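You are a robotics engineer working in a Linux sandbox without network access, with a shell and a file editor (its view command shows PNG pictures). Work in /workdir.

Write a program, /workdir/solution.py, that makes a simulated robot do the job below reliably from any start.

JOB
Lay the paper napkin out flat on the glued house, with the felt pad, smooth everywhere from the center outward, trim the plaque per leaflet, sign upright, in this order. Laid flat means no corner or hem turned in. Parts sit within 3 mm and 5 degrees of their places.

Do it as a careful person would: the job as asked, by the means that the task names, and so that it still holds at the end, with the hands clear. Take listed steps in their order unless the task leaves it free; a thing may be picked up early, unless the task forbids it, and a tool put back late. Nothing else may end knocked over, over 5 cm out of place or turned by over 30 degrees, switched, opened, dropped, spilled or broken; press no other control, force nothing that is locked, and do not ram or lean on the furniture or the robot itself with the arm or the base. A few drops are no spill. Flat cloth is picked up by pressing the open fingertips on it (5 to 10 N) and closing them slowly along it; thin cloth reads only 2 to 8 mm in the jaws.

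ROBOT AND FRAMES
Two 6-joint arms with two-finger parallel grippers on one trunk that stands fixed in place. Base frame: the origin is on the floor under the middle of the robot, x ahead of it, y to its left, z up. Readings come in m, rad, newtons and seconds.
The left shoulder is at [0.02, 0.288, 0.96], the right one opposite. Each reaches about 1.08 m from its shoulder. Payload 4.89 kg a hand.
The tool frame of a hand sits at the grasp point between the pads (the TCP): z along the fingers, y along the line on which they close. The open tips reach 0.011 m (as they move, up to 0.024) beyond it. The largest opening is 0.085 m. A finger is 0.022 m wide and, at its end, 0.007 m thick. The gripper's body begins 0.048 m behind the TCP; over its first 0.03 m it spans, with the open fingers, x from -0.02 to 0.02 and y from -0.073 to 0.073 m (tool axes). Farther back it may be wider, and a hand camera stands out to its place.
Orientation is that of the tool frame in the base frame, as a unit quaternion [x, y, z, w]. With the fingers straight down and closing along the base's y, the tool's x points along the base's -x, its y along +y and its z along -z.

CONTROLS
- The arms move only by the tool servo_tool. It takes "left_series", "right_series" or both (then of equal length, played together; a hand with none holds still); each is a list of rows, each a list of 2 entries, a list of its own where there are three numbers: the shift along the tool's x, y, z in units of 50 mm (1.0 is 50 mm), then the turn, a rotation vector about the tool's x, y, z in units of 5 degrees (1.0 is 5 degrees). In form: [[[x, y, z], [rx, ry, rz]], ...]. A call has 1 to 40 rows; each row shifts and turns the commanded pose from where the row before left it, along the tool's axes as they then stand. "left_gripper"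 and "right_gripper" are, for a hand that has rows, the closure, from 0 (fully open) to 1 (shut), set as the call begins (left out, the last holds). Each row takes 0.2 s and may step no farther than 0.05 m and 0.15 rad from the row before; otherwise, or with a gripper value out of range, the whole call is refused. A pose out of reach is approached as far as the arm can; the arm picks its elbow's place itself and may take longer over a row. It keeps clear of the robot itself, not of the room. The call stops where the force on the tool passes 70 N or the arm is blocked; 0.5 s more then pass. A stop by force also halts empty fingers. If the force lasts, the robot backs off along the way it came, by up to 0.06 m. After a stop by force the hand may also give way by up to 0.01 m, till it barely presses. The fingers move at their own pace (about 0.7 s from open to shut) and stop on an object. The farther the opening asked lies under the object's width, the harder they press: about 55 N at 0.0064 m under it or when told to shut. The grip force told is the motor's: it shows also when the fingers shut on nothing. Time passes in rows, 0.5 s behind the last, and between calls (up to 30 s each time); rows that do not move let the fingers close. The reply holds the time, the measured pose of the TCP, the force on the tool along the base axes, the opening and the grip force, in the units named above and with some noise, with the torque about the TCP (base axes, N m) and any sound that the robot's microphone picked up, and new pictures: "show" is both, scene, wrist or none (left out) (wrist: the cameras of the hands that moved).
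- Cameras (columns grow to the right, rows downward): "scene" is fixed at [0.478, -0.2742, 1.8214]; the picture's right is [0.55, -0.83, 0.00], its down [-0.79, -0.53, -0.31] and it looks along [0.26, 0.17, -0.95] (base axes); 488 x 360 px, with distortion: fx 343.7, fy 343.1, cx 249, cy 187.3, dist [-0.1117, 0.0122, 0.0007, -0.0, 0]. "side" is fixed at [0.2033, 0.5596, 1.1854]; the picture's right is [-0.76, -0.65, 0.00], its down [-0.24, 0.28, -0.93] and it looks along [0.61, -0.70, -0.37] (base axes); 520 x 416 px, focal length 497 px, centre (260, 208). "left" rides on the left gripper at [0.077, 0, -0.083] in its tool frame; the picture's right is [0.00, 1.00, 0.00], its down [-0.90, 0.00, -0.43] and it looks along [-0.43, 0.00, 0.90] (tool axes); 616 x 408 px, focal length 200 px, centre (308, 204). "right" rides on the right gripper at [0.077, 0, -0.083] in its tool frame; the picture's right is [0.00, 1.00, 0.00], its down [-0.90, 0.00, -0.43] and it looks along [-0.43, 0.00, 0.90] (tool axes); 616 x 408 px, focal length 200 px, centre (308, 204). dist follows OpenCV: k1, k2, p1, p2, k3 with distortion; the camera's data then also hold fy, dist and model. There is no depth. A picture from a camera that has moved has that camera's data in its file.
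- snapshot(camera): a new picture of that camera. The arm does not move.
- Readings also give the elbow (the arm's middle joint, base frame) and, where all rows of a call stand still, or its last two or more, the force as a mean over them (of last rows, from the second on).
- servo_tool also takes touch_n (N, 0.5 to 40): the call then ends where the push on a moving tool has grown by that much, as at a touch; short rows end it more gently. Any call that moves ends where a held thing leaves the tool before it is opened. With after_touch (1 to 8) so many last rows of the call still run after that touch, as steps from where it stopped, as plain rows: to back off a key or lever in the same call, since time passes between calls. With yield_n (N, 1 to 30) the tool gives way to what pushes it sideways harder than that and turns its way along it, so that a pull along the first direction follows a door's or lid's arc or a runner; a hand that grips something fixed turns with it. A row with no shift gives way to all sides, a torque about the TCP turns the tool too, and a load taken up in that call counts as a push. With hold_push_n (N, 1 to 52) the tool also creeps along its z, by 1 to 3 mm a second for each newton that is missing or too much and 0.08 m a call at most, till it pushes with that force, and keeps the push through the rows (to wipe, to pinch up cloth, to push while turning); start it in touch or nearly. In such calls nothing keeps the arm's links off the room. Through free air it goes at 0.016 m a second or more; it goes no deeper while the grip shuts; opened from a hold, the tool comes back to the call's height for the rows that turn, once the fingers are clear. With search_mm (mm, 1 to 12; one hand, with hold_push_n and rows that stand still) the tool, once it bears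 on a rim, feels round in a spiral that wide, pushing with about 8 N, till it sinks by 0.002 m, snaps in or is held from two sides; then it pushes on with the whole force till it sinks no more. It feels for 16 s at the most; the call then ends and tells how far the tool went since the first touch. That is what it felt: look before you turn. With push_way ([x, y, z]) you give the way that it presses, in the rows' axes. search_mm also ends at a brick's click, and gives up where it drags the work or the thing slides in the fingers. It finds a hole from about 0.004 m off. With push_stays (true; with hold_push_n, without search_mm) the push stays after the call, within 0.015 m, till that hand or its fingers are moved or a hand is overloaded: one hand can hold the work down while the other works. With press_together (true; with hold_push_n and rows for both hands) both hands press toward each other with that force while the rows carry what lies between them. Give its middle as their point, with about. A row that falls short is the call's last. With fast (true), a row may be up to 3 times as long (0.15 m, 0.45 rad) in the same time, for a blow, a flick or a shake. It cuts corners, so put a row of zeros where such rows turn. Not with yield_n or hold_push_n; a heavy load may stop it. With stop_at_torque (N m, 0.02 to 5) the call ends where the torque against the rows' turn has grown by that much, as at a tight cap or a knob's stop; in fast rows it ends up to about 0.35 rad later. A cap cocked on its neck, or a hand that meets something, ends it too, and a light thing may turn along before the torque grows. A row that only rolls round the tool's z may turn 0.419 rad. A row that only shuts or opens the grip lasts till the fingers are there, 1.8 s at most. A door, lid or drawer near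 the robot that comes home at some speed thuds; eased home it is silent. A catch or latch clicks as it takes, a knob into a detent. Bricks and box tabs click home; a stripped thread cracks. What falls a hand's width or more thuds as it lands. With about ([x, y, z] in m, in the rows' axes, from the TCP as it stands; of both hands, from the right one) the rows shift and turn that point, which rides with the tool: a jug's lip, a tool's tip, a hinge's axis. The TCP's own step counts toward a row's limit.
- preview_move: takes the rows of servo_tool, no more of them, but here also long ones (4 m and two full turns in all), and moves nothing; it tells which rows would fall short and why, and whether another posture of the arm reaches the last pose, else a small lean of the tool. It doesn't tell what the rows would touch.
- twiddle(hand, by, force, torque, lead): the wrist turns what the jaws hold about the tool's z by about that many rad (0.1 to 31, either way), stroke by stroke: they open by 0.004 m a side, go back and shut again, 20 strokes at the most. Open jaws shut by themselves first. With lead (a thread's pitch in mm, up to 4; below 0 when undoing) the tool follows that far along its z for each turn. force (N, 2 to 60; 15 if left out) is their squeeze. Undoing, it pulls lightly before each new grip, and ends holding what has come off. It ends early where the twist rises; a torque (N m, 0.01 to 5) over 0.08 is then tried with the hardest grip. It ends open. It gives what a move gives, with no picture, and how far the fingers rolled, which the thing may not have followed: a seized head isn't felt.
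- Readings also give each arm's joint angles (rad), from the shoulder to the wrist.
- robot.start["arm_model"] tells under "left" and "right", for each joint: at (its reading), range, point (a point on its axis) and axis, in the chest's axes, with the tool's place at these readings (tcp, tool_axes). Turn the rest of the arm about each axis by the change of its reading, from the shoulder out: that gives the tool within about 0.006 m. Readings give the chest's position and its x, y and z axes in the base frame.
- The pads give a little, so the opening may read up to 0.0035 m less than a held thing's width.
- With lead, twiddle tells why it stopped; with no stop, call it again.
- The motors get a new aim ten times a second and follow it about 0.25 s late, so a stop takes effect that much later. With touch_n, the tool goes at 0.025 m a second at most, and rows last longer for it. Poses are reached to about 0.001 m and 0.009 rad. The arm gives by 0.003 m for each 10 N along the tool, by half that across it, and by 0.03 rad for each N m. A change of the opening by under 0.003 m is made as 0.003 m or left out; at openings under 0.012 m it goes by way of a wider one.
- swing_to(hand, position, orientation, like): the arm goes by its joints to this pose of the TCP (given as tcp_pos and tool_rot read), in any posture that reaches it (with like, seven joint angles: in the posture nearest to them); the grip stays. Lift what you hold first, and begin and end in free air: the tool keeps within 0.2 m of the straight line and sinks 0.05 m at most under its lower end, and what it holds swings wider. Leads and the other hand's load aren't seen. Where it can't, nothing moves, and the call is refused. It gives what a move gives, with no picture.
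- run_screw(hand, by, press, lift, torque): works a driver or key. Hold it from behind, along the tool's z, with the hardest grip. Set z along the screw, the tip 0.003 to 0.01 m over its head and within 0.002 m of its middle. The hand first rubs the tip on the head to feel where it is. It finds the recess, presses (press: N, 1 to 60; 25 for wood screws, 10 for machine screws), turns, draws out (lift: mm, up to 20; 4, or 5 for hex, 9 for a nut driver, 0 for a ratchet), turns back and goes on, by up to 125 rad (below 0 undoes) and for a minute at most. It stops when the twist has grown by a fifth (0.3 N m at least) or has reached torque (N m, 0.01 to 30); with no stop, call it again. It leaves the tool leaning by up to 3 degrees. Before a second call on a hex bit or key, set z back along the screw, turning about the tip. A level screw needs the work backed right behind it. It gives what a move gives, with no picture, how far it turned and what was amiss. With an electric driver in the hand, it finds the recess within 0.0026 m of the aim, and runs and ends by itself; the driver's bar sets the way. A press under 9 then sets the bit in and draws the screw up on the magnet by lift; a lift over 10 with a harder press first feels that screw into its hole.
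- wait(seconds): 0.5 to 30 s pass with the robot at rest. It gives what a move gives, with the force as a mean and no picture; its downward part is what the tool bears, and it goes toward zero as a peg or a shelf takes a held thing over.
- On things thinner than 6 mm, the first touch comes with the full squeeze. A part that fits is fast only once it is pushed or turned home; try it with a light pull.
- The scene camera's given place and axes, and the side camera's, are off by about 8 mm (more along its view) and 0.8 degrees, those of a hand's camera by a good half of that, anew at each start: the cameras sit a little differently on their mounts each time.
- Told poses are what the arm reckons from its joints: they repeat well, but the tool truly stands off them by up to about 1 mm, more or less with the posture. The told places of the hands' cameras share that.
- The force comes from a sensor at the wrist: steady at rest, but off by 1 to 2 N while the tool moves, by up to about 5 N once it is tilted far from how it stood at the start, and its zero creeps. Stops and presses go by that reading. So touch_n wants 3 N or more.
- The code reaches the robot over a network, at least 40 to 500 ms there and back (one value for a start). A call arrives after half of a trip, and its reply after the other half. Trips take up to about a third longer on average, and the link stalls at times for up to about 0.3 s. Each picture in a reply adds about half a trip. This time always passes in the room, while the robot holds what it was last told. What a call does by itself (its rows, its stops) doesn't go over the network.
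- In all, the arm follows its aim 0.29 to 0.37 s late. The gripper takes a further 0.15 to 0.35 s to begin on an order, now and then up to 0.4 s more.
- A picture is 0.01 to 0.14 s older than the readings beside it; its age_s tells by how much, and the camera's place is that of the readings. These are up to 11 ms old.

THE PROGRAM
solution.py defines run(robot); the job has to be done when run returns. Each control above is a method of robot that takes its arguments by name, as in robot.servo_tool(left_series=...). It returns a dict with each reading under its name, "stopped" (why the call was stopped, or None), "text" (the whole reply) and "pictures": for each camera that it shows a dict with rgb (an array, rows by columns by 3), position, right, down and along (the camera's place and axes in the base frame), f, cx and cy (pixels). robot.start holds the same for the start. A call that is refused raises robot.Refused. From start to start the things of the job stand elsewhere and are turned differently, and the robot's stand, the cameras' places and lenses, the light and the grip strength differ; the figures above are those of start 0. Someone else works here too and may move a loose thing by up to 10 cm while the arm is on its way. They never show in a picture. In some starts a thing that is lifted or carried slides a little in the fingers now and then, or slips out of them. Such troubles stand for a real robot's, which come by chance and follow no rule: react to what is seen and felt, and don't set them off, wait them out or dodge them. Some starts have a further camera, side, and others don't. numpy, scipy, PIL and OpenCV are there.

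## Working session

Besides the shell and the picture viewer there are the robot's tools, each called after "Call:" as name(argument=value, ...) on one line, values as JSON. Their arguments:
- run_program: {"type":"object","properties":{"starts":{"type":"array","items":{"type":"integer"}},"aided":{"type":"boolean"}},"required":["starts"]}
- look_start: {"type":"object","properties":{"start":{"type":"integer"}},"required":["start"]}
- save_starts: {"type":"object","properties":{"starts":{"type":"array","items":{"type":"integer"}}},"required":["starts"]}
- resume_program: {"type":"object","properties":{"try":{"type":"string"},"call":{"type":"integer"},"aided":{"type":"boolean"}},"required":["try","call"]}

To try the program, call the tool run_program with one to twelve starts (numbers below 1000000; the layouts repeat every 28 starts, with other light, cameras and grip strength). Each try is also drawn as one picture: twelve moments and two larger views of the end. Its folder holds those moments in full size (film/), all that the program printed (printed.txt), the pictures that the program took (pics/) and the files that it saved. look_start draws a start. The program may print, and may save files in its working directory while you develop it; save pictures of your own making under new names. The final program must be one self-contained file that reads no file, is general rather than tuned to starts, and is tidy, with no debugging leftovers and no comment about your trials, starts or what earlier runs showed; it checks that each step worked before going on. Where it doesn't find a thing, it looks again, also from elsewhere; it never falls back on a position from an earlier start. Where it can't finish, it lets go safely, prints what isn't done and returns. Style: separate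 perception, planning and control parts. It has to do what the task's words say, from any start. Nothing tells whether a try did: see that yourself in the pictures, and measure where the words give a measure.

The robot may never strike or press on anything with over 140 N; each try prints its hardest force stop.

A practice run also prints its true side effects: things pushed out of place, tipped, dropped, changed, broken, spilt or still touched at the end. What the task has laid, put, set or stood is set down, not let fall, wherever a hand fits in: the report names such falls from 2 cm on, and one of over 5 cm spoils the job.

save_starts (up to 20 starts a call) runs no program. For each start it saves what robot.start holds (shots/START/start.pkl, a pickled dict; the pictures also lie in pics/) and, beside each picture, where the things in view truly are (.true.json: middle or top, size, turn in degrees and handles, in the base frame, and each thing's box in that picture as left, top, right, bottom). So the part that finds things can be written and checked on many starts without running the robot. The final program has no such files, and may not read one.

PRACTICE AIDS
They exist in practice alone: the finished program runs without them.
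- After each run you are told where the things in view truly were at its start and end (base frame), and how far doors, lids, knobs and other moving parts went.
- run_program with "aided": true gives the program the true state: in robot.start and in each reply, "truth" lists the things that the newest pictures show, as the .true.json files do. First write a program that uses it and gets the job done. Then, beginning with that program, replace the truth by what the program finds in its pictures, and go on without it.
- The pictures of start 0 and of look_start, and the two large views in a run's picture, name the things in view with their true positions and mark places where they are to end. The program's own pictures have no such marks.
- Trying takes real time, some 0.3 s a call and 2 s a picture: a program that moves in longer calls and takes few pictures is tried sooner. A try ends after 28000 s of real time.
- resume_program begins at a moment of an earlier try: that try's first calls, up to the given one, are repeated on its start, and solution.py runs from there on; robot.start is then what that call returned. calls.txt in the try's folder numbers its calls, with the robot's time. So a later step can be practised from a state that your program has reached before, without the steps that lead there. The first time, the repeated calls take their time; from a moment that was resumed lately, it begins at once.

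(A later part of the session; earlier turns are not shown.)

View /workdir/v/a.png

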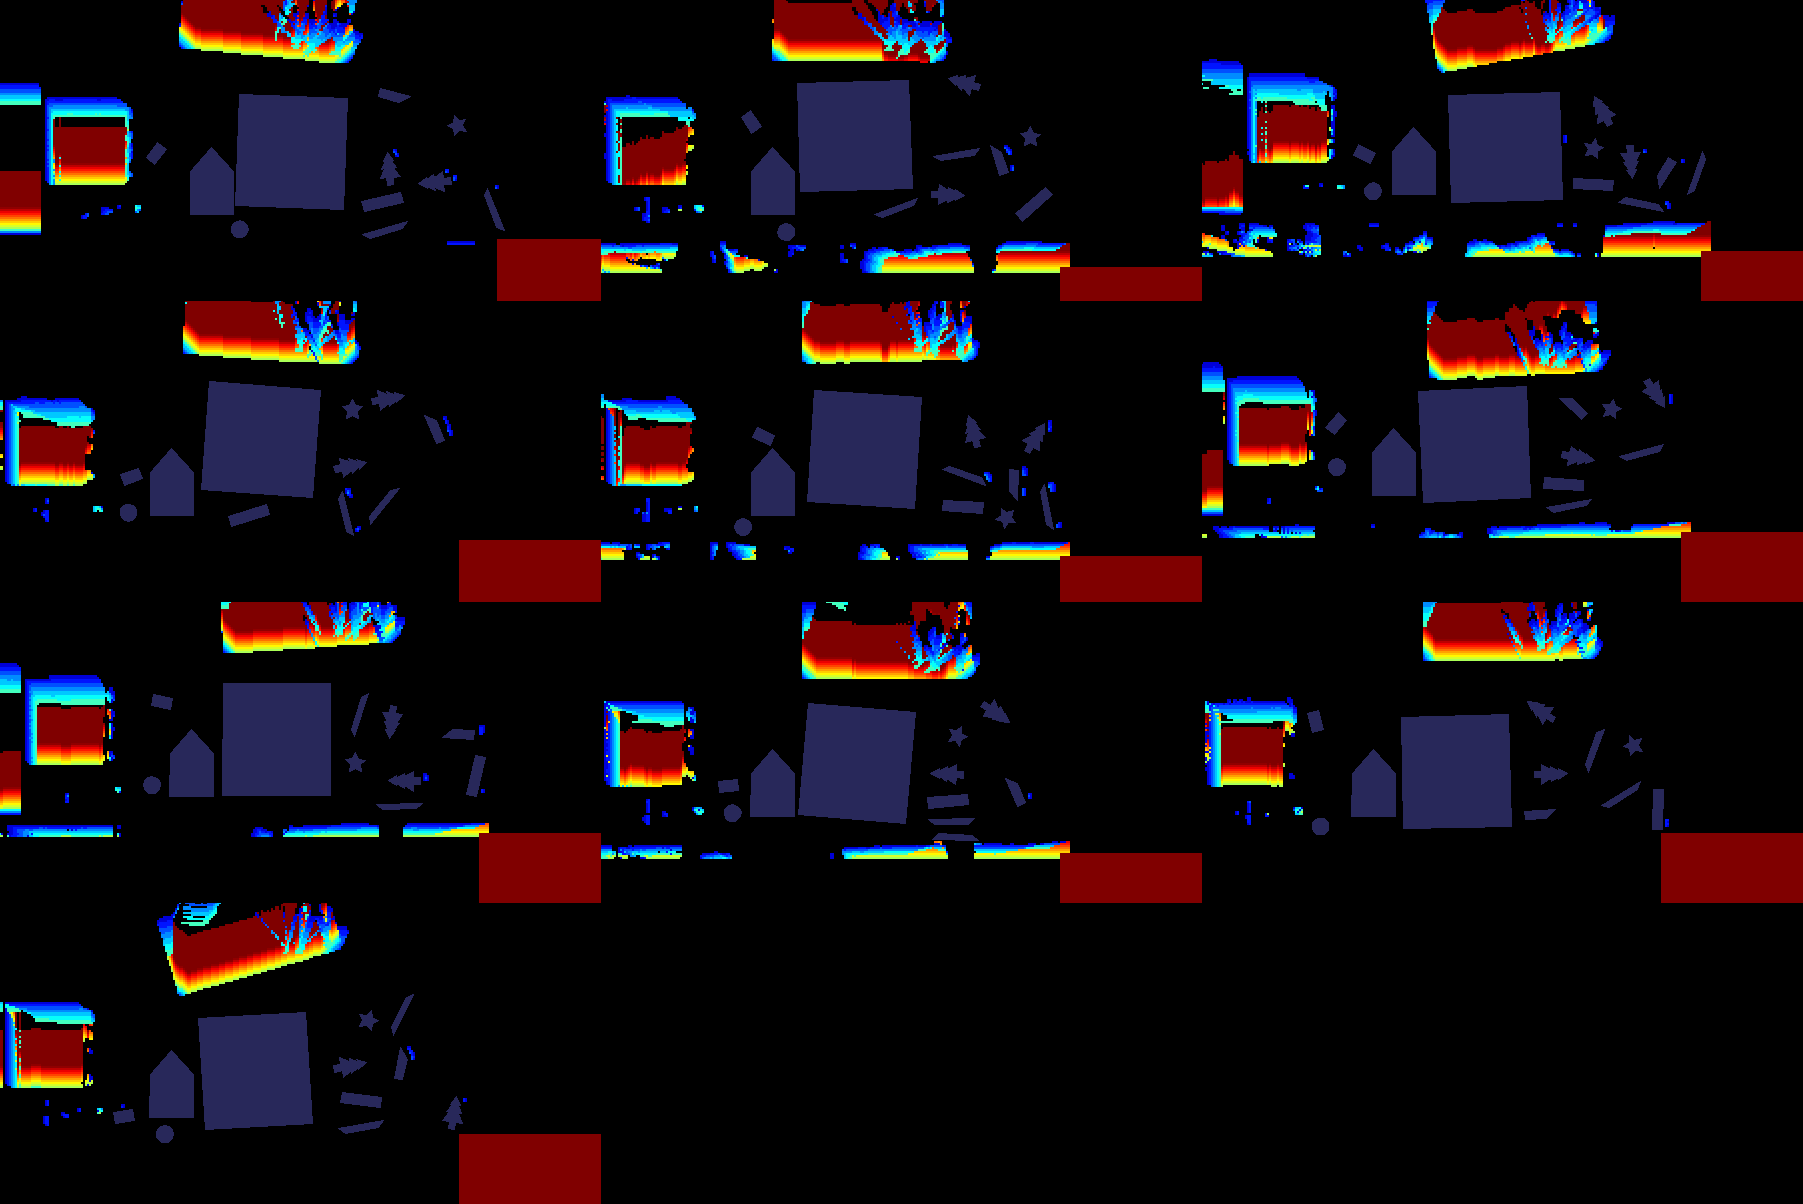

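```bash
cd /workdir && ls -la . src dev tools exp && cat src/a_head.py src/b_kit.py
```

```text
.:
total 60
drwxr-xr-x  11 agent agent  4096 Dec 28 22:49 .
drwxr-xr-x  22 root  root   4096 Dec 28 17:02 ..
drwxr-xr-x   2 agent agent  4096 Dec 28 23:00 dev
drwxr-xr-x   2 agent agent  4096 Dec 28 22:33 exp
drwxr-xr-x   2 agent agent  4096 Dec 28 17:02 pics
drwxr-xr-x 103 agent agent  4096 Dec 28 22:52 runs
drwxr-xr-x  42 agent agent  4096 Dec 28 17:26 shots
-rw-r--r--   1 agent agent 13520 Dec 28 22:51 solution.py
drwxr-xr-x   2 agent agent  4096 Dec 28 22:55 src
drwxr-xr-x   3 agent agent  4096 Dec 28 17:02 start0
drwxr-xr-x   2 agent agent  4096 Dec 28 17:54 tools
drwxr-xr-x   2 agent agent  4096 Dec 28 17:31 v

dev:
total 52
drwxr-xr-x  2 agent agent 4096 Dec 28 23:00 .
drwxr-xr-x 11 agent agent 4096 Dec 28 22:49 ..
-rw-r--r--  1 agent agent 2328 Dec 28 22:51 collect.py
-rw-r--r--  1 agent agent 1001 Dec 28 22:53 data.py
-rw-r--r--  1 agent agent 2522 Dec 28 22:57 lib.py
-rw-r--r--  1 agent agent  233 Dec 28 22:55 t1.py
-rw-r--r--  1 agent agent  984 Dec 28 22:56 t2.py
-rw-r--r--  1 agent agent 1472 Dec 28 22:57 t3.py
-rw-r--r--  1 agent agent  421 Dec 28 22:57 t4.py
-rw-r--r--  1 agent agent 1768 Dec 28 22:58 t5.py
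-rw-r--r--  1 agent agent 1172 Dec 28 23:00 t6.py
-rw-r--r--  1 agent agent 2623 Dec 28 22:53 t_col.py
-rw-r--r--  1 agent agent  757 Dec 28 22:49 t_kin.py

exp:
total 164
drwxr-xr-x  2 agent agent  4096 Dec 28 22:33 .
drwxr-xr-x 11 agent agent  4096 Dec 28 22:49 ..
-rw-r--r--  1 agent agent 23941 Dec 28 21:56 base.py
-rw-r--r--  1 agent agent   809 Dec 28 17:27 e1.py
-rw-r--r--  1 agent agent  1013 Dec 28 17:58 e10.py
-rw-r--r--  1 agent agent   370 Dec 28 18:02 e11.py
-rw-r--r--  1 agent agent   268 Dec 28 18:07 e12.py
-rw-r--r--  1 agent agent   508 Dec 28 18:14 e13.py
-rw-r--r--  1 agent agent   817 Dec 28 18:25 e14.py
-rw-r--r--  1 agent agent  1814 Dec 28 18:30 e15.py
-rw-r--r--  1 agent agent   800 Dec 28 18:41 e16.py
-rw-r--r--  1 agent agent   266 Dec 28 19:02 e17.py
-rw-r--r--  1 agent agent   661 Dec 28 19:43 e18.py
-rw-r--r--  1 agent agent   860 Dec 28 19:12 e19.py
-rw-r--r--  1 agent agent  1292 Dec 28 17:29 e2.py
-rw-r--r--  1 agent agent   561 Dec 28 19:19 e20.py
-rw-r--r--  1 agent agent  1715 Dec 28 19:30 e21.py
-rw-r--r--  1 agent agent   554 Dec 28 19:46 e22.py
-rw-r--r--  1 agent agent   289 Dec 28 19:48 e23.py
-rw-r--r--  1 agent agent  1095 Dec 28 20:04 e24.py
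-rw-r--r--  1 agent agent  1209 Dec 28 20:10 e25.py
-rw-r--r--  1 agent agent  1128 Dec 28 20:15 e26.py
-rw-r--r--  1 agent agent   511 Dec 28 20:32 e27.py
-rw-r--r--  1 agent agent   393 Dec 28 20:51 e28.py
-rw-r--r--  1 agent agent   495 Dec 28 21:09 e29.py
-rw-r--r--  1 agent agent   954 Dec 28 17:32 e3.py
-rw-r--r--  1 agent agent   464 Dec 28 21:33 e30.py
-rw-r--r--  1 agent agent   553 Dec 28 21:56 e31.py
-rw-r--r--  1 agent agent   155 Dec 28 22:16 e32.py
-rw-r--r--  1 agent agent   506 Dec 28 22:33 e33.py
-rw-r--r--  1 agent agent  1321 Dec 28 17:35 e4.py
-rw-r--r--  1 agent agent  1439 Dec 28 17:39 e5.py
-rw-r--r--  1 agent agent  1142 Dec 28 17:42 e6.py
-rw-r--r--  1 agent agent   665 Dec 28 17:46 e7.py
-rw-r--r--  1 agent agent  1343 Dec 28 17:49 e8.py
-rw-r--r--  1 agent agent   985 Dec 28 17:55 e9.py

src:
total 44
drwxr-xr-x  2 agent agent  4096 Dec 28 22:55 .
drwxr-xr-x 11 agent agent  4096 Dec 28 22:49 ..
-rw-r--r--  1 agent agent  3266 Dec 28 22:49 a_head.py
-rw-r--r--  1 agent agent  3800 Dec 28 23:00 b_kit.py
-rw-r--r--  1 agent agent 18899 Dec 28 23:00 c_see.py
-rw-r--r--  1 agent agent  2784 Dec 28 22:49 d_kin.py
-rw-r--r--  1 agent agent  2654 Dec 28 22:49 f_arm.py

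tools:
total 32
drwxr-xr-x  2 agent agent 4096 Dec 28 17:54 .
drwxr-xr-x 11 agent agent 4096 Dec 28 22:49 ..
-rw-r--r--  1 agent agent 2115 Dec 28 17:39 cal0.py
-rw-r--r--  1 agent agent 1500 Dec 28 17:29 cam.py
-rw-r--r--  1 agent agent  662 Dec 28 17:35 crops.py
-rw-r--r--  1 agent agent  619 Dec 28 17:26 mont.py
-rw-r--r--  1 agent agent  794 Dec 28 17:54 truth.py
-rw-r--r--  1 agent agent  264 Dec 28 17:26 up.py
"""Lay and smooth the napkin on the plaque's house, then trim the plaque per leaflet.

The file has five parts: the kit and the hand as known beforehand, geometry, perception,
planning and control. Lengths are in metres and angles in degrees unless told otherwise.
A pose is a 4 x 4 matrix in the robot's base frame.
"""
import itertools
from dataclasses import dataclass, field, replace

import cv2
import numpy as np
from scipy import ndimage
from scipy.optimize import least_squares
from scipy.spatial.transform import Rotation

MM = 0.001
UP = np.array([0.0, 0.0, 1.0])


class Trouble(Exception):
    """A step could not be done."""


# ======================================================================================
# Geometry
# ======================================================================================

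def pose_of(position=(0, 0, 0), rotation=np.eye(3)):
    pose = np.eye(4)
    pose[:3, :3], pose[:3, 3] = rotation, position
    return pose


def turned(vector):
    """The rotation matrix of a rotation vector in radians."""
    return cv2.Rodrigues(np.asarray(vector, float))[0]


def turn_of(rotation):
    """The rotation vector of a rotation matrix, in radians."""
    return Rotation.from_matrix(rotation[:3, :3]).as_rotvec()


def upright(x=0.0, y=0.0, z=0.0, yaw=0.0):
    return pose_of((x, y, z), turned(np.radians(yaw) * UP))


def yaw_of(pose):
    return np.degrees(np.arctan2(pose[1, 0], pose[0, 0]))


def tilt_of(pose):
    return np.degrees(np.arccos(np.clip(pose[2, 2], -1, 1)))


def inverse(pose):
    return pose_of(-pose[:3, :3].T @ pose[:3, 3], pose[:3, :3].T)


def transform(pose, points):
    return np.asarray(points) @ pose[:3, :3].T + pose[:3, 3]


def shifted(pose, shift):
    return pose_of(pose[:3, 3] + shift, pose[:3, :3])


def raised(pose, height):
    return shifted(pose, height * UP)


def nudged(pose, step):
    """The pose after a shift and a turn (radians) in its own axes."""
    return pose @ pose_of(step[:3], turned(step[3:6]))


def distance(a, b):
    return np.linalg.norm(a[:3, 3] - b[:3, 3])


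def angle_between(a, b):
    return np.degrees(np.linalg.norm(turn_of(a[:3, :3].T @ b[:3, :3])))


def unit(vector):
    return vector / np.linalg.norm(vector, axis=-1, keepdims=True)


def at_height(points, z):
    return np.column_stack([points, np.broadcast_to(z, len(points))])


def hand_down(yaw, lean=0.0):
    """Tool axes with the fingers down and the camera behind them as seen along the yaw.

    With a lean the fingers point that much forward and the camera comes down.
    """
    lean = turned([0, -np.radians(lean), 0])
    return turned(np.radians(yaw) * UP) @ lean @ np.diag([-1.0, 1.0, -1.0])


def outline_distance(outline, points):
    """Distance of points in the plane from a polygon, negative inside it."""
    sides = np.roll(outline, -1, axis=0) - outline
    offset = points[:, None] - outline
    along = np.clip((offset * sides).sum(2) / (sides ** 2).sum(1), 0, 1)
    gap = np.linalg.norm(offset - along[..., None] * sides, axis=2).min(1)
    spans = (offset[..., 1] < 0) != (offset[..., 1] < sides[:, 1])
    left = (sides[:, 0] * offset[..., 1] > sides[:, 1] * offset[..., 0]) == (sides[:, 1] > 0)
    return np.where((spans & left).sum(1) % 2, -gap, gap)


# ======================================================================================
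# The kit, as the leaflet draws it, and the hand
# ======================================================================================

TABLE = 0.740
BOARD_TOP = 18 * MM
HOUSE_TOP = 38 * MM
PEG_HEIGHT = 8 * MM


def polygon(*corners):
    return np.array(corners, float) * MM


def rectangle(length, width):
    x, y = length / 2, width / 2
    return polygon((-x, -y), (x, -y), (x, y), (-x, y))


def mirrored(*right_half):
    """A polygon from its right half, listed from the bottom up."""
    return polygon(*right_half, *[(-x, y) for x, y in reversed(right_half) if x])


def rosette(radii, count):
    angles = np.pi / 2 + 2 * np.pi * np.arange(count) / count
    return np.resize(radii, count)[:, None] * np.column_stack([np.cos(angles), np.sin(angles)]) * MM


@dataclass(frozen=True, eq=False)
class Shape:
    """A prism on its own xy plane that looks the same after `symmetry` turns about z."""
    name: str
    outline: np.ndarray
    height: float
    colour: str
    symmetry: int = 1
    base: float = 0.0

    @property
    def radius(self):
        return np.linalg.norm(self.outline, axis=1).max()

    @property
    def corners(self):
        return np.vstack([at_height(self.outline, self.base), at_height(self.outline, self.height)])


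GABLE = mirrored((54, -84), (54, 24), (0, 84))
BOARD = Shape("board", rectangle(268.5, 278.5), BOARD_TOP, "board")
HOUSE = Shape("house", GABLE, HOUSE_TOP, "white", base=BOARD_TOP)
NAPKIN = Shape("napkin", GABLE, 0.5 * MM, "checked")
PAD = Shape("felt pad", rectangle(48, 28), 39 * MM, "teal", 2)
CHIMNEY = Shape("chimney", polygon((11, -38.5), (11, 38.5), (-11, 38.5), (-11, -14.5)),
                30 * MM, "red")
SLAT = Shape("roof slat", mirrored((42, -7), (57.5, 7)), 32 * MM, "dark")
TREE = Shape("tree", mirrored((8, -41), (8, -23), (25, -23), (11.5, 0), (19, 0), (8, 19), (13, 19),
                              (0, 41)), 26 * MM, "green")
STAR = Shape("star", rosette((26, 13), 10), 20 * MM, "gold", 5)
DISC = Shape("snowflake disc", rosette((21,), 36), 20 * MM, "blue", 6)
SIGN = Shape("sign", rectangle(100, 26), 20 * MM, "cream")
LETTERS = (polygon((-33, -8), (-33, 8), (-21, -8), (-21, 8)),
           polygon((-7.5, 8.5), (-13, 6), (-14.5, 0), (-13, -6), (-7.5, -8.5), (-2, -6), (-0.5, 0),
                   (-2, 6), (-7.5, 8.5)),
           polygon((17, 8), (7.5, 8), (7.5, 0), (14, 0), (7.5, 0), (7.5, -8), (17, -8)),
           polygon((26, 8), (26, -8), (36, -8)))

HANDS = ("left", "right")
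FULL_OPENING = 85 * MM


def tip_reach(opening):
    """How far the fingertips stand beyond the TCP."""
    return np.interp(opening / MM, [0, 17, 25, 34, 42.5, 51, 59, 68, 77, 85],
                     [23.9, 24.3, 24.1, 23.4, 21.9, 20.6, 19.1, 16.8, 13.8, 10.9]) * MM


def hand_boxes(opening):
    """The hand as boxes in the tool frame, each by its low and high corner; finger pads first."""
    inner, tip = opening / 2 / MM, tip_reach(opening) / MM
    finger = [((-11, inner, tip - 38), (11, inner + 8, tip)),
              ((-11, inner, tip - 38), (11, inner + 13, tip - 10)),
              ((-14, inner, tip - 46), (14, inner + 18, tip - 34)),
              ((-14, inner, tip - 66), (14, inner + 31, tip - 45)),
              ((-20, 10 + max(inner - 25, 0), -95), (20, max(inner + 31, 66), tip - 60))]
    boxes = []
    for (x0, y0, z0), (x1, y1, z1) in finger:
        boxes += [((x0, y0, z0), (x1, y1, z1)), ((x0, -y1, z0), (x1, -y0, z1))]
    boxes += [((-20, -30, -80), (20, 30, -58)), ((-36, -48, -200), (36, 48, -70)),
              ((-59, -25, -130), (-30, 25, -72)), ((38, -22, -125), (100, 22, -75))]
    return np.array(boxes, float) * MM


def box_corners(box):
    return np.array(list(itertools.product(*box.T)))
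```

```bash
cd /workdir && cat src/c_see.py
```

```text
# ======================================================================================
# Perception
# ======================================================================================

@dataclass(eq=False)
class Eye:
    """What is learnt about one hand's camera: how it truly sits, and the tint it gives the table."""
    mount: np.ndarray
    error: np.ndarray = field(default_factory=lambda: np.eye(4))
    wood: np.ndarray = None


@dataclass(frozen=True)
class Area:
    """A rectangle in a plane, cut into square cells; rows run along y."""
    low: tuple
    high: tuple
    cell: float

    @classmethod
    def around(cls, centre, reach, cell):
        return cls(tuple(centre[:2] - reach), tuple(centre[:2] + reach), cell)

    @property
    def points(self):
        x, y = (np.arange(low, high + 1e-9, self.cell) for low, high in zip(self.low, self.high))
        return np.stack(np.meshgrid(x, y), axis=-1)

    def index(self, points):
        return (np.asarray(points)[..., :2] - self.low) / self.cell


WORKTOP = Area((0.54, -0.72), (1.10, 0.56), 2 * MM)


def ramp(value, zero, one):
    return np.clip((value - zero) / (one - zero), 0, 1)


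def likeness_of(colour, warm, yellow, light):
    """How much a tint (log red/green, log green/blue, log green, over the table's) is a colour."""
    grey = ramp(yellow, -0.14, -0.28) * ramp(warm, -0.50, -0.36)
    recipes = {
        "red": lambda: ramp(warm, 0.18, 0.48),
        "green": lambda: ramp(warm, -0.22, -0.44) * ramp(yellow, -0.30, -0.20),
        "teal": lambda: ramp(warm, -0.22, -0.46) * ramp(yellow, -0.08, -0.20) * ramp(yellow, -0.6, -0.45),
        "gold": lambda: ramp(yellow, 0.10, 0.34),
        "blue": lambda: ramp(yellow, -0.22, -0.44) * ramp(warm, 0.1, -0.1) * ramp(warm - yellow, -0.1, 0.1),
        "dark": lambda: np.maximum(grey * ramp(light, -0.25, -0.55), ramp(light, -1.15, -1.55))
        * ramp(abs(warm + 0.16), 0.34, 0.22),
        "cream": lambda: ramp(yellow, -0.12, -0.24) * ramp(warm, -0.42, -0.30) * ramp(light, -0.8, -0.45),
        "white": lambda: grey * ramp(warm, 0.02, -0.08) * ramp(light, -0.8, -0.45),
        "checked": lambda: grey * ramp(warm, 0.1, 0.0) * ramp(yellow, -0.6, -0.48),
        "board": lambda: ramp(yellow + warm + 0.3 * light, -0.02, -0.32),
        "table": lambda: ramp(abs(yellow - 0.02), 0.20, 0.12) * ramp(abs(warm), 0.13, 0.08)
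        * ramp(light - cv2.medianBlur(np.uint8(50 * light + 150), 31) / 50 + 3, -0.45, -0.30),
    }
    return recipes[colour]().astype(np.float32)


def camera_pose(picture):
    axes = np.column_stack([picture["right"], picture["down"], picture["along"]])
    return pose_of(picture["position"], Rotation.from_matrix(axes).as_matrix())


def sample(image, pixels):
    """The image's values at pixel coordinates, given as an array of rows of them."""
    return cv2.remap(image, (pixels - 0.5).astype(np.float32), None, cv2.INTER_LINEAR)


def fill(image, corners, value=1):
    cv2.fillPoly(image, [np.round(np.clip(corners, -4e3, 4e3) * 16).astype(np.int32)], value, shift=4)


class View:
    """One picture of a hand's camera."""

    def __init__(self, picture, eye, opening):
        self.eye, self.opening = eye, opening
        self.rgb = picture["rgb"].astype(np.float32)
        self.told = camera_pose(picture)
        self.focal, self.centre = picture["f"], np.array([picture["cx"], picture["cy"]])
        logs = np.log(cv2.GaussianBlur(self.rgb, (0, 0), 0.7) + 8)
        self.tint = np.dstack([logs[..., 0] - logs[..., 1], logs[..., 1] - logs[..., 2], logs[..., 1]])
        self._likeness = {}

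    @property
    def pose(self):
        return self.told @ self.eye.error

    @property
    def tool(self):
        return self.told @ inverse(self.eye.mount)

    def project(self, points):
        seen = transform(inverse(self.pose), points)
        return seen[..., :2] / np.maximum(seen[..., 2:], 1e-3) * self.focal + self.centre

    def clear(self, margin=3):
        """Where the picture isn't hidden by the hand."""
        hand = np.zeros(self.rgb.shape[:2], np.uint8)
        hand[[0, -1]] = hand[:, [0, -1]] = 1
        for box in hand_boxes(self.opening)[:-2]:
            corners = box_corners(box)
            corners[:, 2] = np.maximum(corners[:, 2], -0.1)
            pixels = self.project(transform(self.tool, corners)).astype(np.float32)
            fill(hand, cv2.convexHull(pixels)[:, 0] - 0.5)
        return 1 - cv2.dilate(hand, np.ones((2 * margin + 1,) * 2, np.uint8))

    def likeness(self, colour):
        if colour not in self._likeness:
            warm, yellow = np.moveaxis(self.tint[..., :2] - self.eye.wood, 2, 0)
            wood = (abs(warm) < 0.1) & (abs(yellow) < 0.15)
            light = self.tint[..., 2] - np.percentile(self.tint[wood, 2] if wood.any() else 5.0, 80)
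            self._likeness[colour] = likeness_of(colour, warm, yellow, light)
        return self._likeness[colour]

    def pixels_of(self, area, plane):
        """Where the cells of an area in the xy plane of a pose lie in the picture."""
        points = area.points
        return self.project(transform(plane, np.dstack([points, np.zeros(points.shape[:2])])))


def table_tint(views):
    """The commonest tint on the worktop, which is that of the table's wood."""
    area = replace(WORKTOP, cell=5 * MM)
    tints = []
    for view in views:
        pixels = view.pixels_of(area, upright(z=TABLE))
        tints.append(sample(view.tint, pixels)[sample(view.clear(12), pixels) > 0][:, :2])
    tints = np.vstack(tints)
    tints = tints[tints.sum(1) > np.percentile(tints.sum(1), 40)]
    middle = np.median(tints, axis=0)
    return np.median(tints[np.linalg.norm(tints - middle, axis=1) < 0.1], axis=0)


def draw_prism(image, pixels):
    """Fills the picture of a prism, given by its bottom corners and then its top corners."""
    bottom, top = np.split(pixels, 2)
    for face in (bottom, top, *np.stack([bottom, top, np.roll(top, 1, 0), np.roll(bottom, 1, 0)], 1)):
        fill(image, face)


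def silhouette(shape, pose, view):
    mask = np.zeros(view.rgb.shape[:2], np.uint8)
    draw_prism(mask, view.project(transform(pose, shape.corners)) - 0.5)
    return mask


def contour(shape, pose, view, clear):
    """Points on the visible rim of a shape, with their pixels and the outward normals there."""
    eye = transform(inverse(pose), view.pose[:3, 3])
    here, ahead = shape.outline, np.roll(shape.outline, -1, axis=0)
    outward = unit(ahead - here) @ [[0, -1], [1, 0]]
    facing = ((eye[:2] - here) * outward).sum(1) > 0
    edges = []
    for a, b, normal, faces, last in zip(here, ahead, outward, facing, np.roll(facing, 1)):
        if faces != (eye[2] > shape.height):
            edges.append(([*a, shape.height], [*b, shape.height], [*-normal, -1]))
        if faces != (eye[2] < shape.base):
            edges.append(([*a, shape.base], [*b, shape.base], [*-normal, 1]))
        if faces != last:
            edges.append(([*a, shape.base], [*a, shape.height], [*unit(b - a), 0]))
    points, along, inward = [], [], []
    for a, b, inside in np.array(edges):
        length = np.linalg.norm(b - a)
        count = int(length * view.focal / np.linalg.norm((a + b) / 2 - eye) / 2.5) + 1
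        points.append(a + (np.arange(count)[:, None] + 0.5) / count * (b - a))
        along.append(np.tile((b - a) / length, (count, 1)))
        inward.append(np.tile(inside, (count, 1)))
    points, along, inward = (np.vstack(part) for part in (points, along, inward))
    pixels, ahead, within = (view.project(transform(pose, points + 0.1 * MM * step))
                             for step in (0, along, inward))
    normals = unit(ahead - pixels + 1e-9) @ [[0, -1], [1, 0]]
    normals *= -np.sign(((within - pixels) * normals).sum(1, keepdims=True))
    beside = np.stack([pixels, pixels + 2.5 * normals], axis=1)
    shown = sample(clear, beside).all(1) & (sample(silhouette(shape, pose, view), beside)[:, 1] == 0)
    return points[shown], pixels[shown], normals[shown]


def find_edges(view, colour, pixels, normals, search):
    """How far along each normal the colour ends, and how plainly. A short search is a fine one."""
    step, side = 0.25, 10
    offsets = np.arange(-search - side * step, search + side * step + 0.01, step)
    line = pixels[:, None] + offsets[:, None] * normals[:, None]
    like = sample(view.likeness(colour), line)
    contrast = ndimage.correlate1d(like, np.r_[np.ones(side), 0, -np.ones(side)] / side, axis=1)
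    if search > 2:
        plain = contrast * (1 - 0.4 * abs(offsets) / search)
    else:
        tones = sample(view.rgb, line)
        across = unit(tones[:, 4:side + 2].mean(1) - tones[:, -side - 2:-4].mean(1) + 1e-6)
        plain = -ndimage.gaussian_filter1d((tones * across[:, None]).sum(2), 2.0, axis=1, order=1)
    best = plain[:, side:-side].argmax(1) + side
    before, peak, after = (plain[np.arange(len(best)), best + k] for k in (-1, 0, 1))
    between = np.clip(0.5 * (before - after) / np.minimum(before - 2 * peak + after, -1e-6), -1, 1)
    return offsets[best] + step * between, ramp(contrast[np.arange(len(best)), best], 0.1, 0.4)


@dataclass
class Fit:
    pose: np.ndarray
    support: float  # the share of the visible rim that lies on an edge of the right colour
    length: float   # the visible rim, in points


ON_TABLE = np.array([20 * MM, 20 * MM, 0, 0, 0, 0.5])


def fit_pose(bodies, pose, views, spread=ON_TABLE, searches=(8, 4, 2, 2), axes=np.eye(3),
             calibrate=False, blockers=()):
    """Moves a rigid group of (shape, place in the group) till its rims lie on the pictures' edges.

    `spread` is how far it may well be off, in shifts along and turns (radians) about `axes`.
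    With `calibrate`, the views are of one camera, and the way it sits is corrected too.
    `blockers` are (shape, pose) of things in front of the group.
    """
    spread = np.r_[spread, np.repeat([8 * MM, 0.015], 3) * calibrate, 0.4]
    total = np.zeros(13)
    for search in searches:
        matches, rim = [], 0
        for view in views:
            clear = view.clear()
            for shape, place in blockers:
                clear &= 1 - cv2.dilate(silhouette(shape, place, view), np.ones((7, 7), np.uint8))
            for shape, place in bodies:
                points, pixels, normals = contour(shape, pose @ place, view, clear)
                if len(points):
                    offsets, weights = find_edges(view, shape.colour, pixels, normals, search)
                    edges = pixels + offsets[:, None] * normals
                    matches.append((view, transform(place, points), edges, normals, weights))
                    rim += len(points)
        if rim < 8:
            return Fit(pose, 0.0, rim)
        weights = np.concatenate([match[-1] for match in matches])
        for _ in range(4):
            misses, slopes = (np.concatenate(part) for part in
                              zip(*(edge_misses(pose, axes, *match[:-1]) for match in matches)))
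            misses -= total[12]
            trust = weights / (1 + (misses / (0.3 * search)) ** 2)
            slopes = slopes * spread
            normal = slopes.T @ (slopes * trust[:, None]) + np.eye(13)
            pull = slopes.T @ (trust * misses) + total / np.maximum(spread, 1e-12)
            step = -np.linalg.solve(normal, pull) * spread
            total += step
            pose = pose_of(pose[:3, 3] + axes @ step[:3], turned(axes @ step[3:6]) @ pose[:3, :3])
            if calibrate:
                views[0].eye.error = nudged(views[0].eye.error, step[6:12])
    return Fit(pose, np.mean(weights * ramp(abs(misses), 1.3, 0.7)), rim)


def edge_misses(pose, axes, view, points, edges, normals):
    """By how many pixels the points miss their edges, and how that changes with the unknowns."""
    arms = points @ pose[:3, :3].T
    seen = transform(inverse(view.pose), arms + pose[:3, 3])
    flat = seen[:, :2] / seen[:, 2:]
    misses = ((flat * view.focal + view.centre - edges) * normals).sum(1)
    in_camera = np.column_stack([normals, -(normals * flat).sum(1)]) * view.focal / seen[:, 2:]
    in_base = in_camera @ view.pose[:3, :3].T
    return misses, np.column_stack([in_base @ axes, np.cross(arms, in_base) @ axes, -in_camera,
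                                    -np.cross(seen, in_camera), -np.ones(len(seen))])


def colour_map(colour, views, area, z):
    """The likeness to a colour on a level plane, from the views that look down on it best."""
    total = weight = 1e-9
    for view in views:
        pixels = view.pixels_of(area, upright(z=z))
        aside = np.linalg.norm(area.points - view.pose[:2, 3], axis=2) / (view.pose[2, 3] - z)
        share = sample(view.clear(), pixels) / (1 + aside ** 2) ** 5
        total, weight = total + share * sample(view.likeness(colour), pixels), weight + share
    return (total / weight * (weight > 1e-8)).astype(np.float32)


def covered(shape, pose, area, margin):
    """The cells of an area that lie under a thing or within a margin of it."""
    mask = np.zeros(area.points.shape[:2], np.uint8)
    draw_prism(mask, area.index(transform(pose, shape.corners)))
    return cv2.distanceTransform(1 - mask, cv2.DIST_L2, 3) * area.cell <= margin


def stencil(shape, pose, cell):
    """Weights that answer to a shape's footprint and to its lack just round it."""
    corners = transform(pose, shape.corners)[:, :2] / cell
    half = int(abs(corners).max()) + 7
    inside = np.zeros((2 * half + 1,) * 2, np.uint8)
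    draw_prism(inside, corners + half)
    gap = cv2.distanceTransform(1 - inside, cv2.DIST_L2, 3) * cell
    border = (gap > 2 * MM) & (gap < 10 * MM)
    return (inside / inside.sum() - border / border.sum()).astype(np.float32)


def sightings(shape, views, area, floor=TABLE, rest=np.eye(4), count=3, avoid=()):
    """The likeliest poses of a shape that lies in a given way on a floor, the best first.

    `avoid` holds the (shape, pose) of other things, which it is not to be mistaken for.
    """
    heights = transform(rest, shape.corners)[:, 2]
    evidence = colour_map(shape.colour, views, area, floor + (heights.min() + heights.max()) / 2)
    yaws = np.arange(0, 360 / (shape.symmetry if tilt_of(rest) < 1 else 1), 8.0)
    answers = np.array([cv2.filter2D(evidence, -1, stencil(shape, upright(yaw=yaw) @ rest, area.cell),
                                     borderType=cv2.BORDER_CONSTANT) for yaw in yaws])
    best, points, found = answers.max(0), area.points, []
    for other, pose in avoid:
        best[covered(other, pose, area, 3 * MM)] = 0
    for _ in range(count):
        row, column = np.unravel_index(best.argmax(), best.shape)
        if best[row, column] < 0.25:
            break
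        window = np.s_[max(row - 8, 0):row + 9, max(column - 8, 0):column + 9]
        by_yaw = answers[(slice(None), *window)].reshape(len(yaws), -1)
        peaks = by_yaw.max(1)
        peaks[peaks < ndimage.maximum_filter1d(peaks, 5, mode="wrap")] = 0
        starts = [upright(*points[window].reshape(-1, 2)[by_yaw[k].argmax()], floor, yaws[k])
                  for k in np.argsort(-peaks)[:4] if peaks[k] > 0.7 * peaks.max()]
        near = nearest_views(views, starts[0])
        fits = [fit_pose([(shape, rest)], start, near) for start in starts]
        fit = max(fits, key=lambda fit: fit.support)
        fit = Fit(fit.pose @ rest, fit.support * ramp(peaks.max(), -0.6, 1), fit.length)
        if all(distance(fit.pose, other.pose) > 15 * MM for other in found):
            found.append(fit)
        best[covered(shape, starts[0] @ rest, area, 10 * MM)] = 0
    return sorted(found, key=lambda fit: -fit.support)


def nearest_views(views, pose, count=2):
    def remoteness(view):
        shown = sample(view.clear(10), view.project(pose[None, None, :3, 3]))[0, 0]
        return distance(view.pose, pose) + (not shown)
    return sorted(views, key=remoteness)[:count]


def top_face(shape, pose, view, area):
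    """The green channel of a part's top, laid out in the part's own axes."""
    return sample(view.rgb[..., 1], view.pixels_of(area, pose @ upright(z=shape.height)))


def read_marking(shape, pose, view):
    """The pose turned so that the lettering or the snowflake stands upright in it."""
    if shape is SIGN:
        area = Area((-40 * MM, -10 * MM), (40 * MM, 10 * MM), 0.5 * MM)
        letters = np.zeros(area.points.shape[:2], np.float32)
        cv2.polylines(letters, [np.int32(area.index(stroke)) for stroke in LETTERS], False, 1, 3)
        letters = cv2.GaussianBlur(letters, (0, 0), 2)
        face = top_face(shape, pose, view, area)
        ink = cv2.GaussianBlur(face, (0, 0), 10) - face
        return pose @ upright(yaw=180 * ((ink * letters).sum() < (ink[::-1, ::-1] * letters).sum()))
    if shape is DISC:
        area = Area.around(np.zeros(2), 17 * MM, 0.5 * MM)
        spots = area.points @ [1, 1j]
        ring = (abs(spots) > 12 * MM) & (abs(spots) < 16.5 * MM)
        light = top_face(shape, pose, view, area)[ring]
        arms = ((light - light.mean()) * unit_powers(spots[ring] / 1j, 6)).sum()
        return pose @ upright(yaw=np.degrees(np.angle(arms)) / 6)
    return pose


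def unit_powers(numbers, power):
    return (numbers / abs(numbers)) ** power


def survey_clutter(views, known):
    """The bare table, and points on top of whatever stands about besides the known things.

    A spot is free if any view looks through it onto the table. What is too big to be seen round,
    like the leaflet, is taken to rise away from the robot. Furniture adjoins the table's near right
    corner.
    """
    area = Area((0.45, -0.85), (1.20, 0.65), 5 * MM)
    levels = np.arange(0, 70 * MM, 10 * MM)
    free, taken = np.zeros((2, len(levels), *area.points.shape[:2]), bool)
    for view in views:
        clear = view.clear(6)
        for shape, pose in known:
            clear &= 1 - cv2.dilate(silhouette(shape, pose, view), np.ones((9, 9), np.uint8))
        wood = cv2.erode(view.likeness("table"), np.ones((3, 3), np.uint8))
        for level, z in enumerate(levels):
            pixels = view.pixels_of(area, upright(z=TABLE + z))
            shown, bare = sample(clear, pixels) > 0, sample(wood, pixels) > 0.5
            free[level] |= shown & bare
            taken[level] |= shown & ~bare
    x, y = np.moveaxis(area.points, 2, 0)
    top = ndimage.binary_opening(free[0], iterations=2)
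    front, end = x[:, top.sum(0) > 40].min(), y[top.sum(1) > 20].min()
    solid = np.logical_and.accumulate(taken & ~free, axis=0) & (x > front + 0.01) & (y > end + 0.01)
    solid &= ndimage.binary_opening(solid[0], np.ones((2, 2)))
    heights = solid.sum(0) * 10 * MM + solid[-1] * 1.5 * area.cell * np.cumsum(solid[-1], axis=1)
    heights[(x < front + 0.025) & (y < end + 0.04)] = 0.18
    standing = (heights > 0) & (heights < 0.3)
    tops = at_height(area.points[standing], TABLE + heights[standing] + 5 * MM)
    return np.array([front, end]), tops
```

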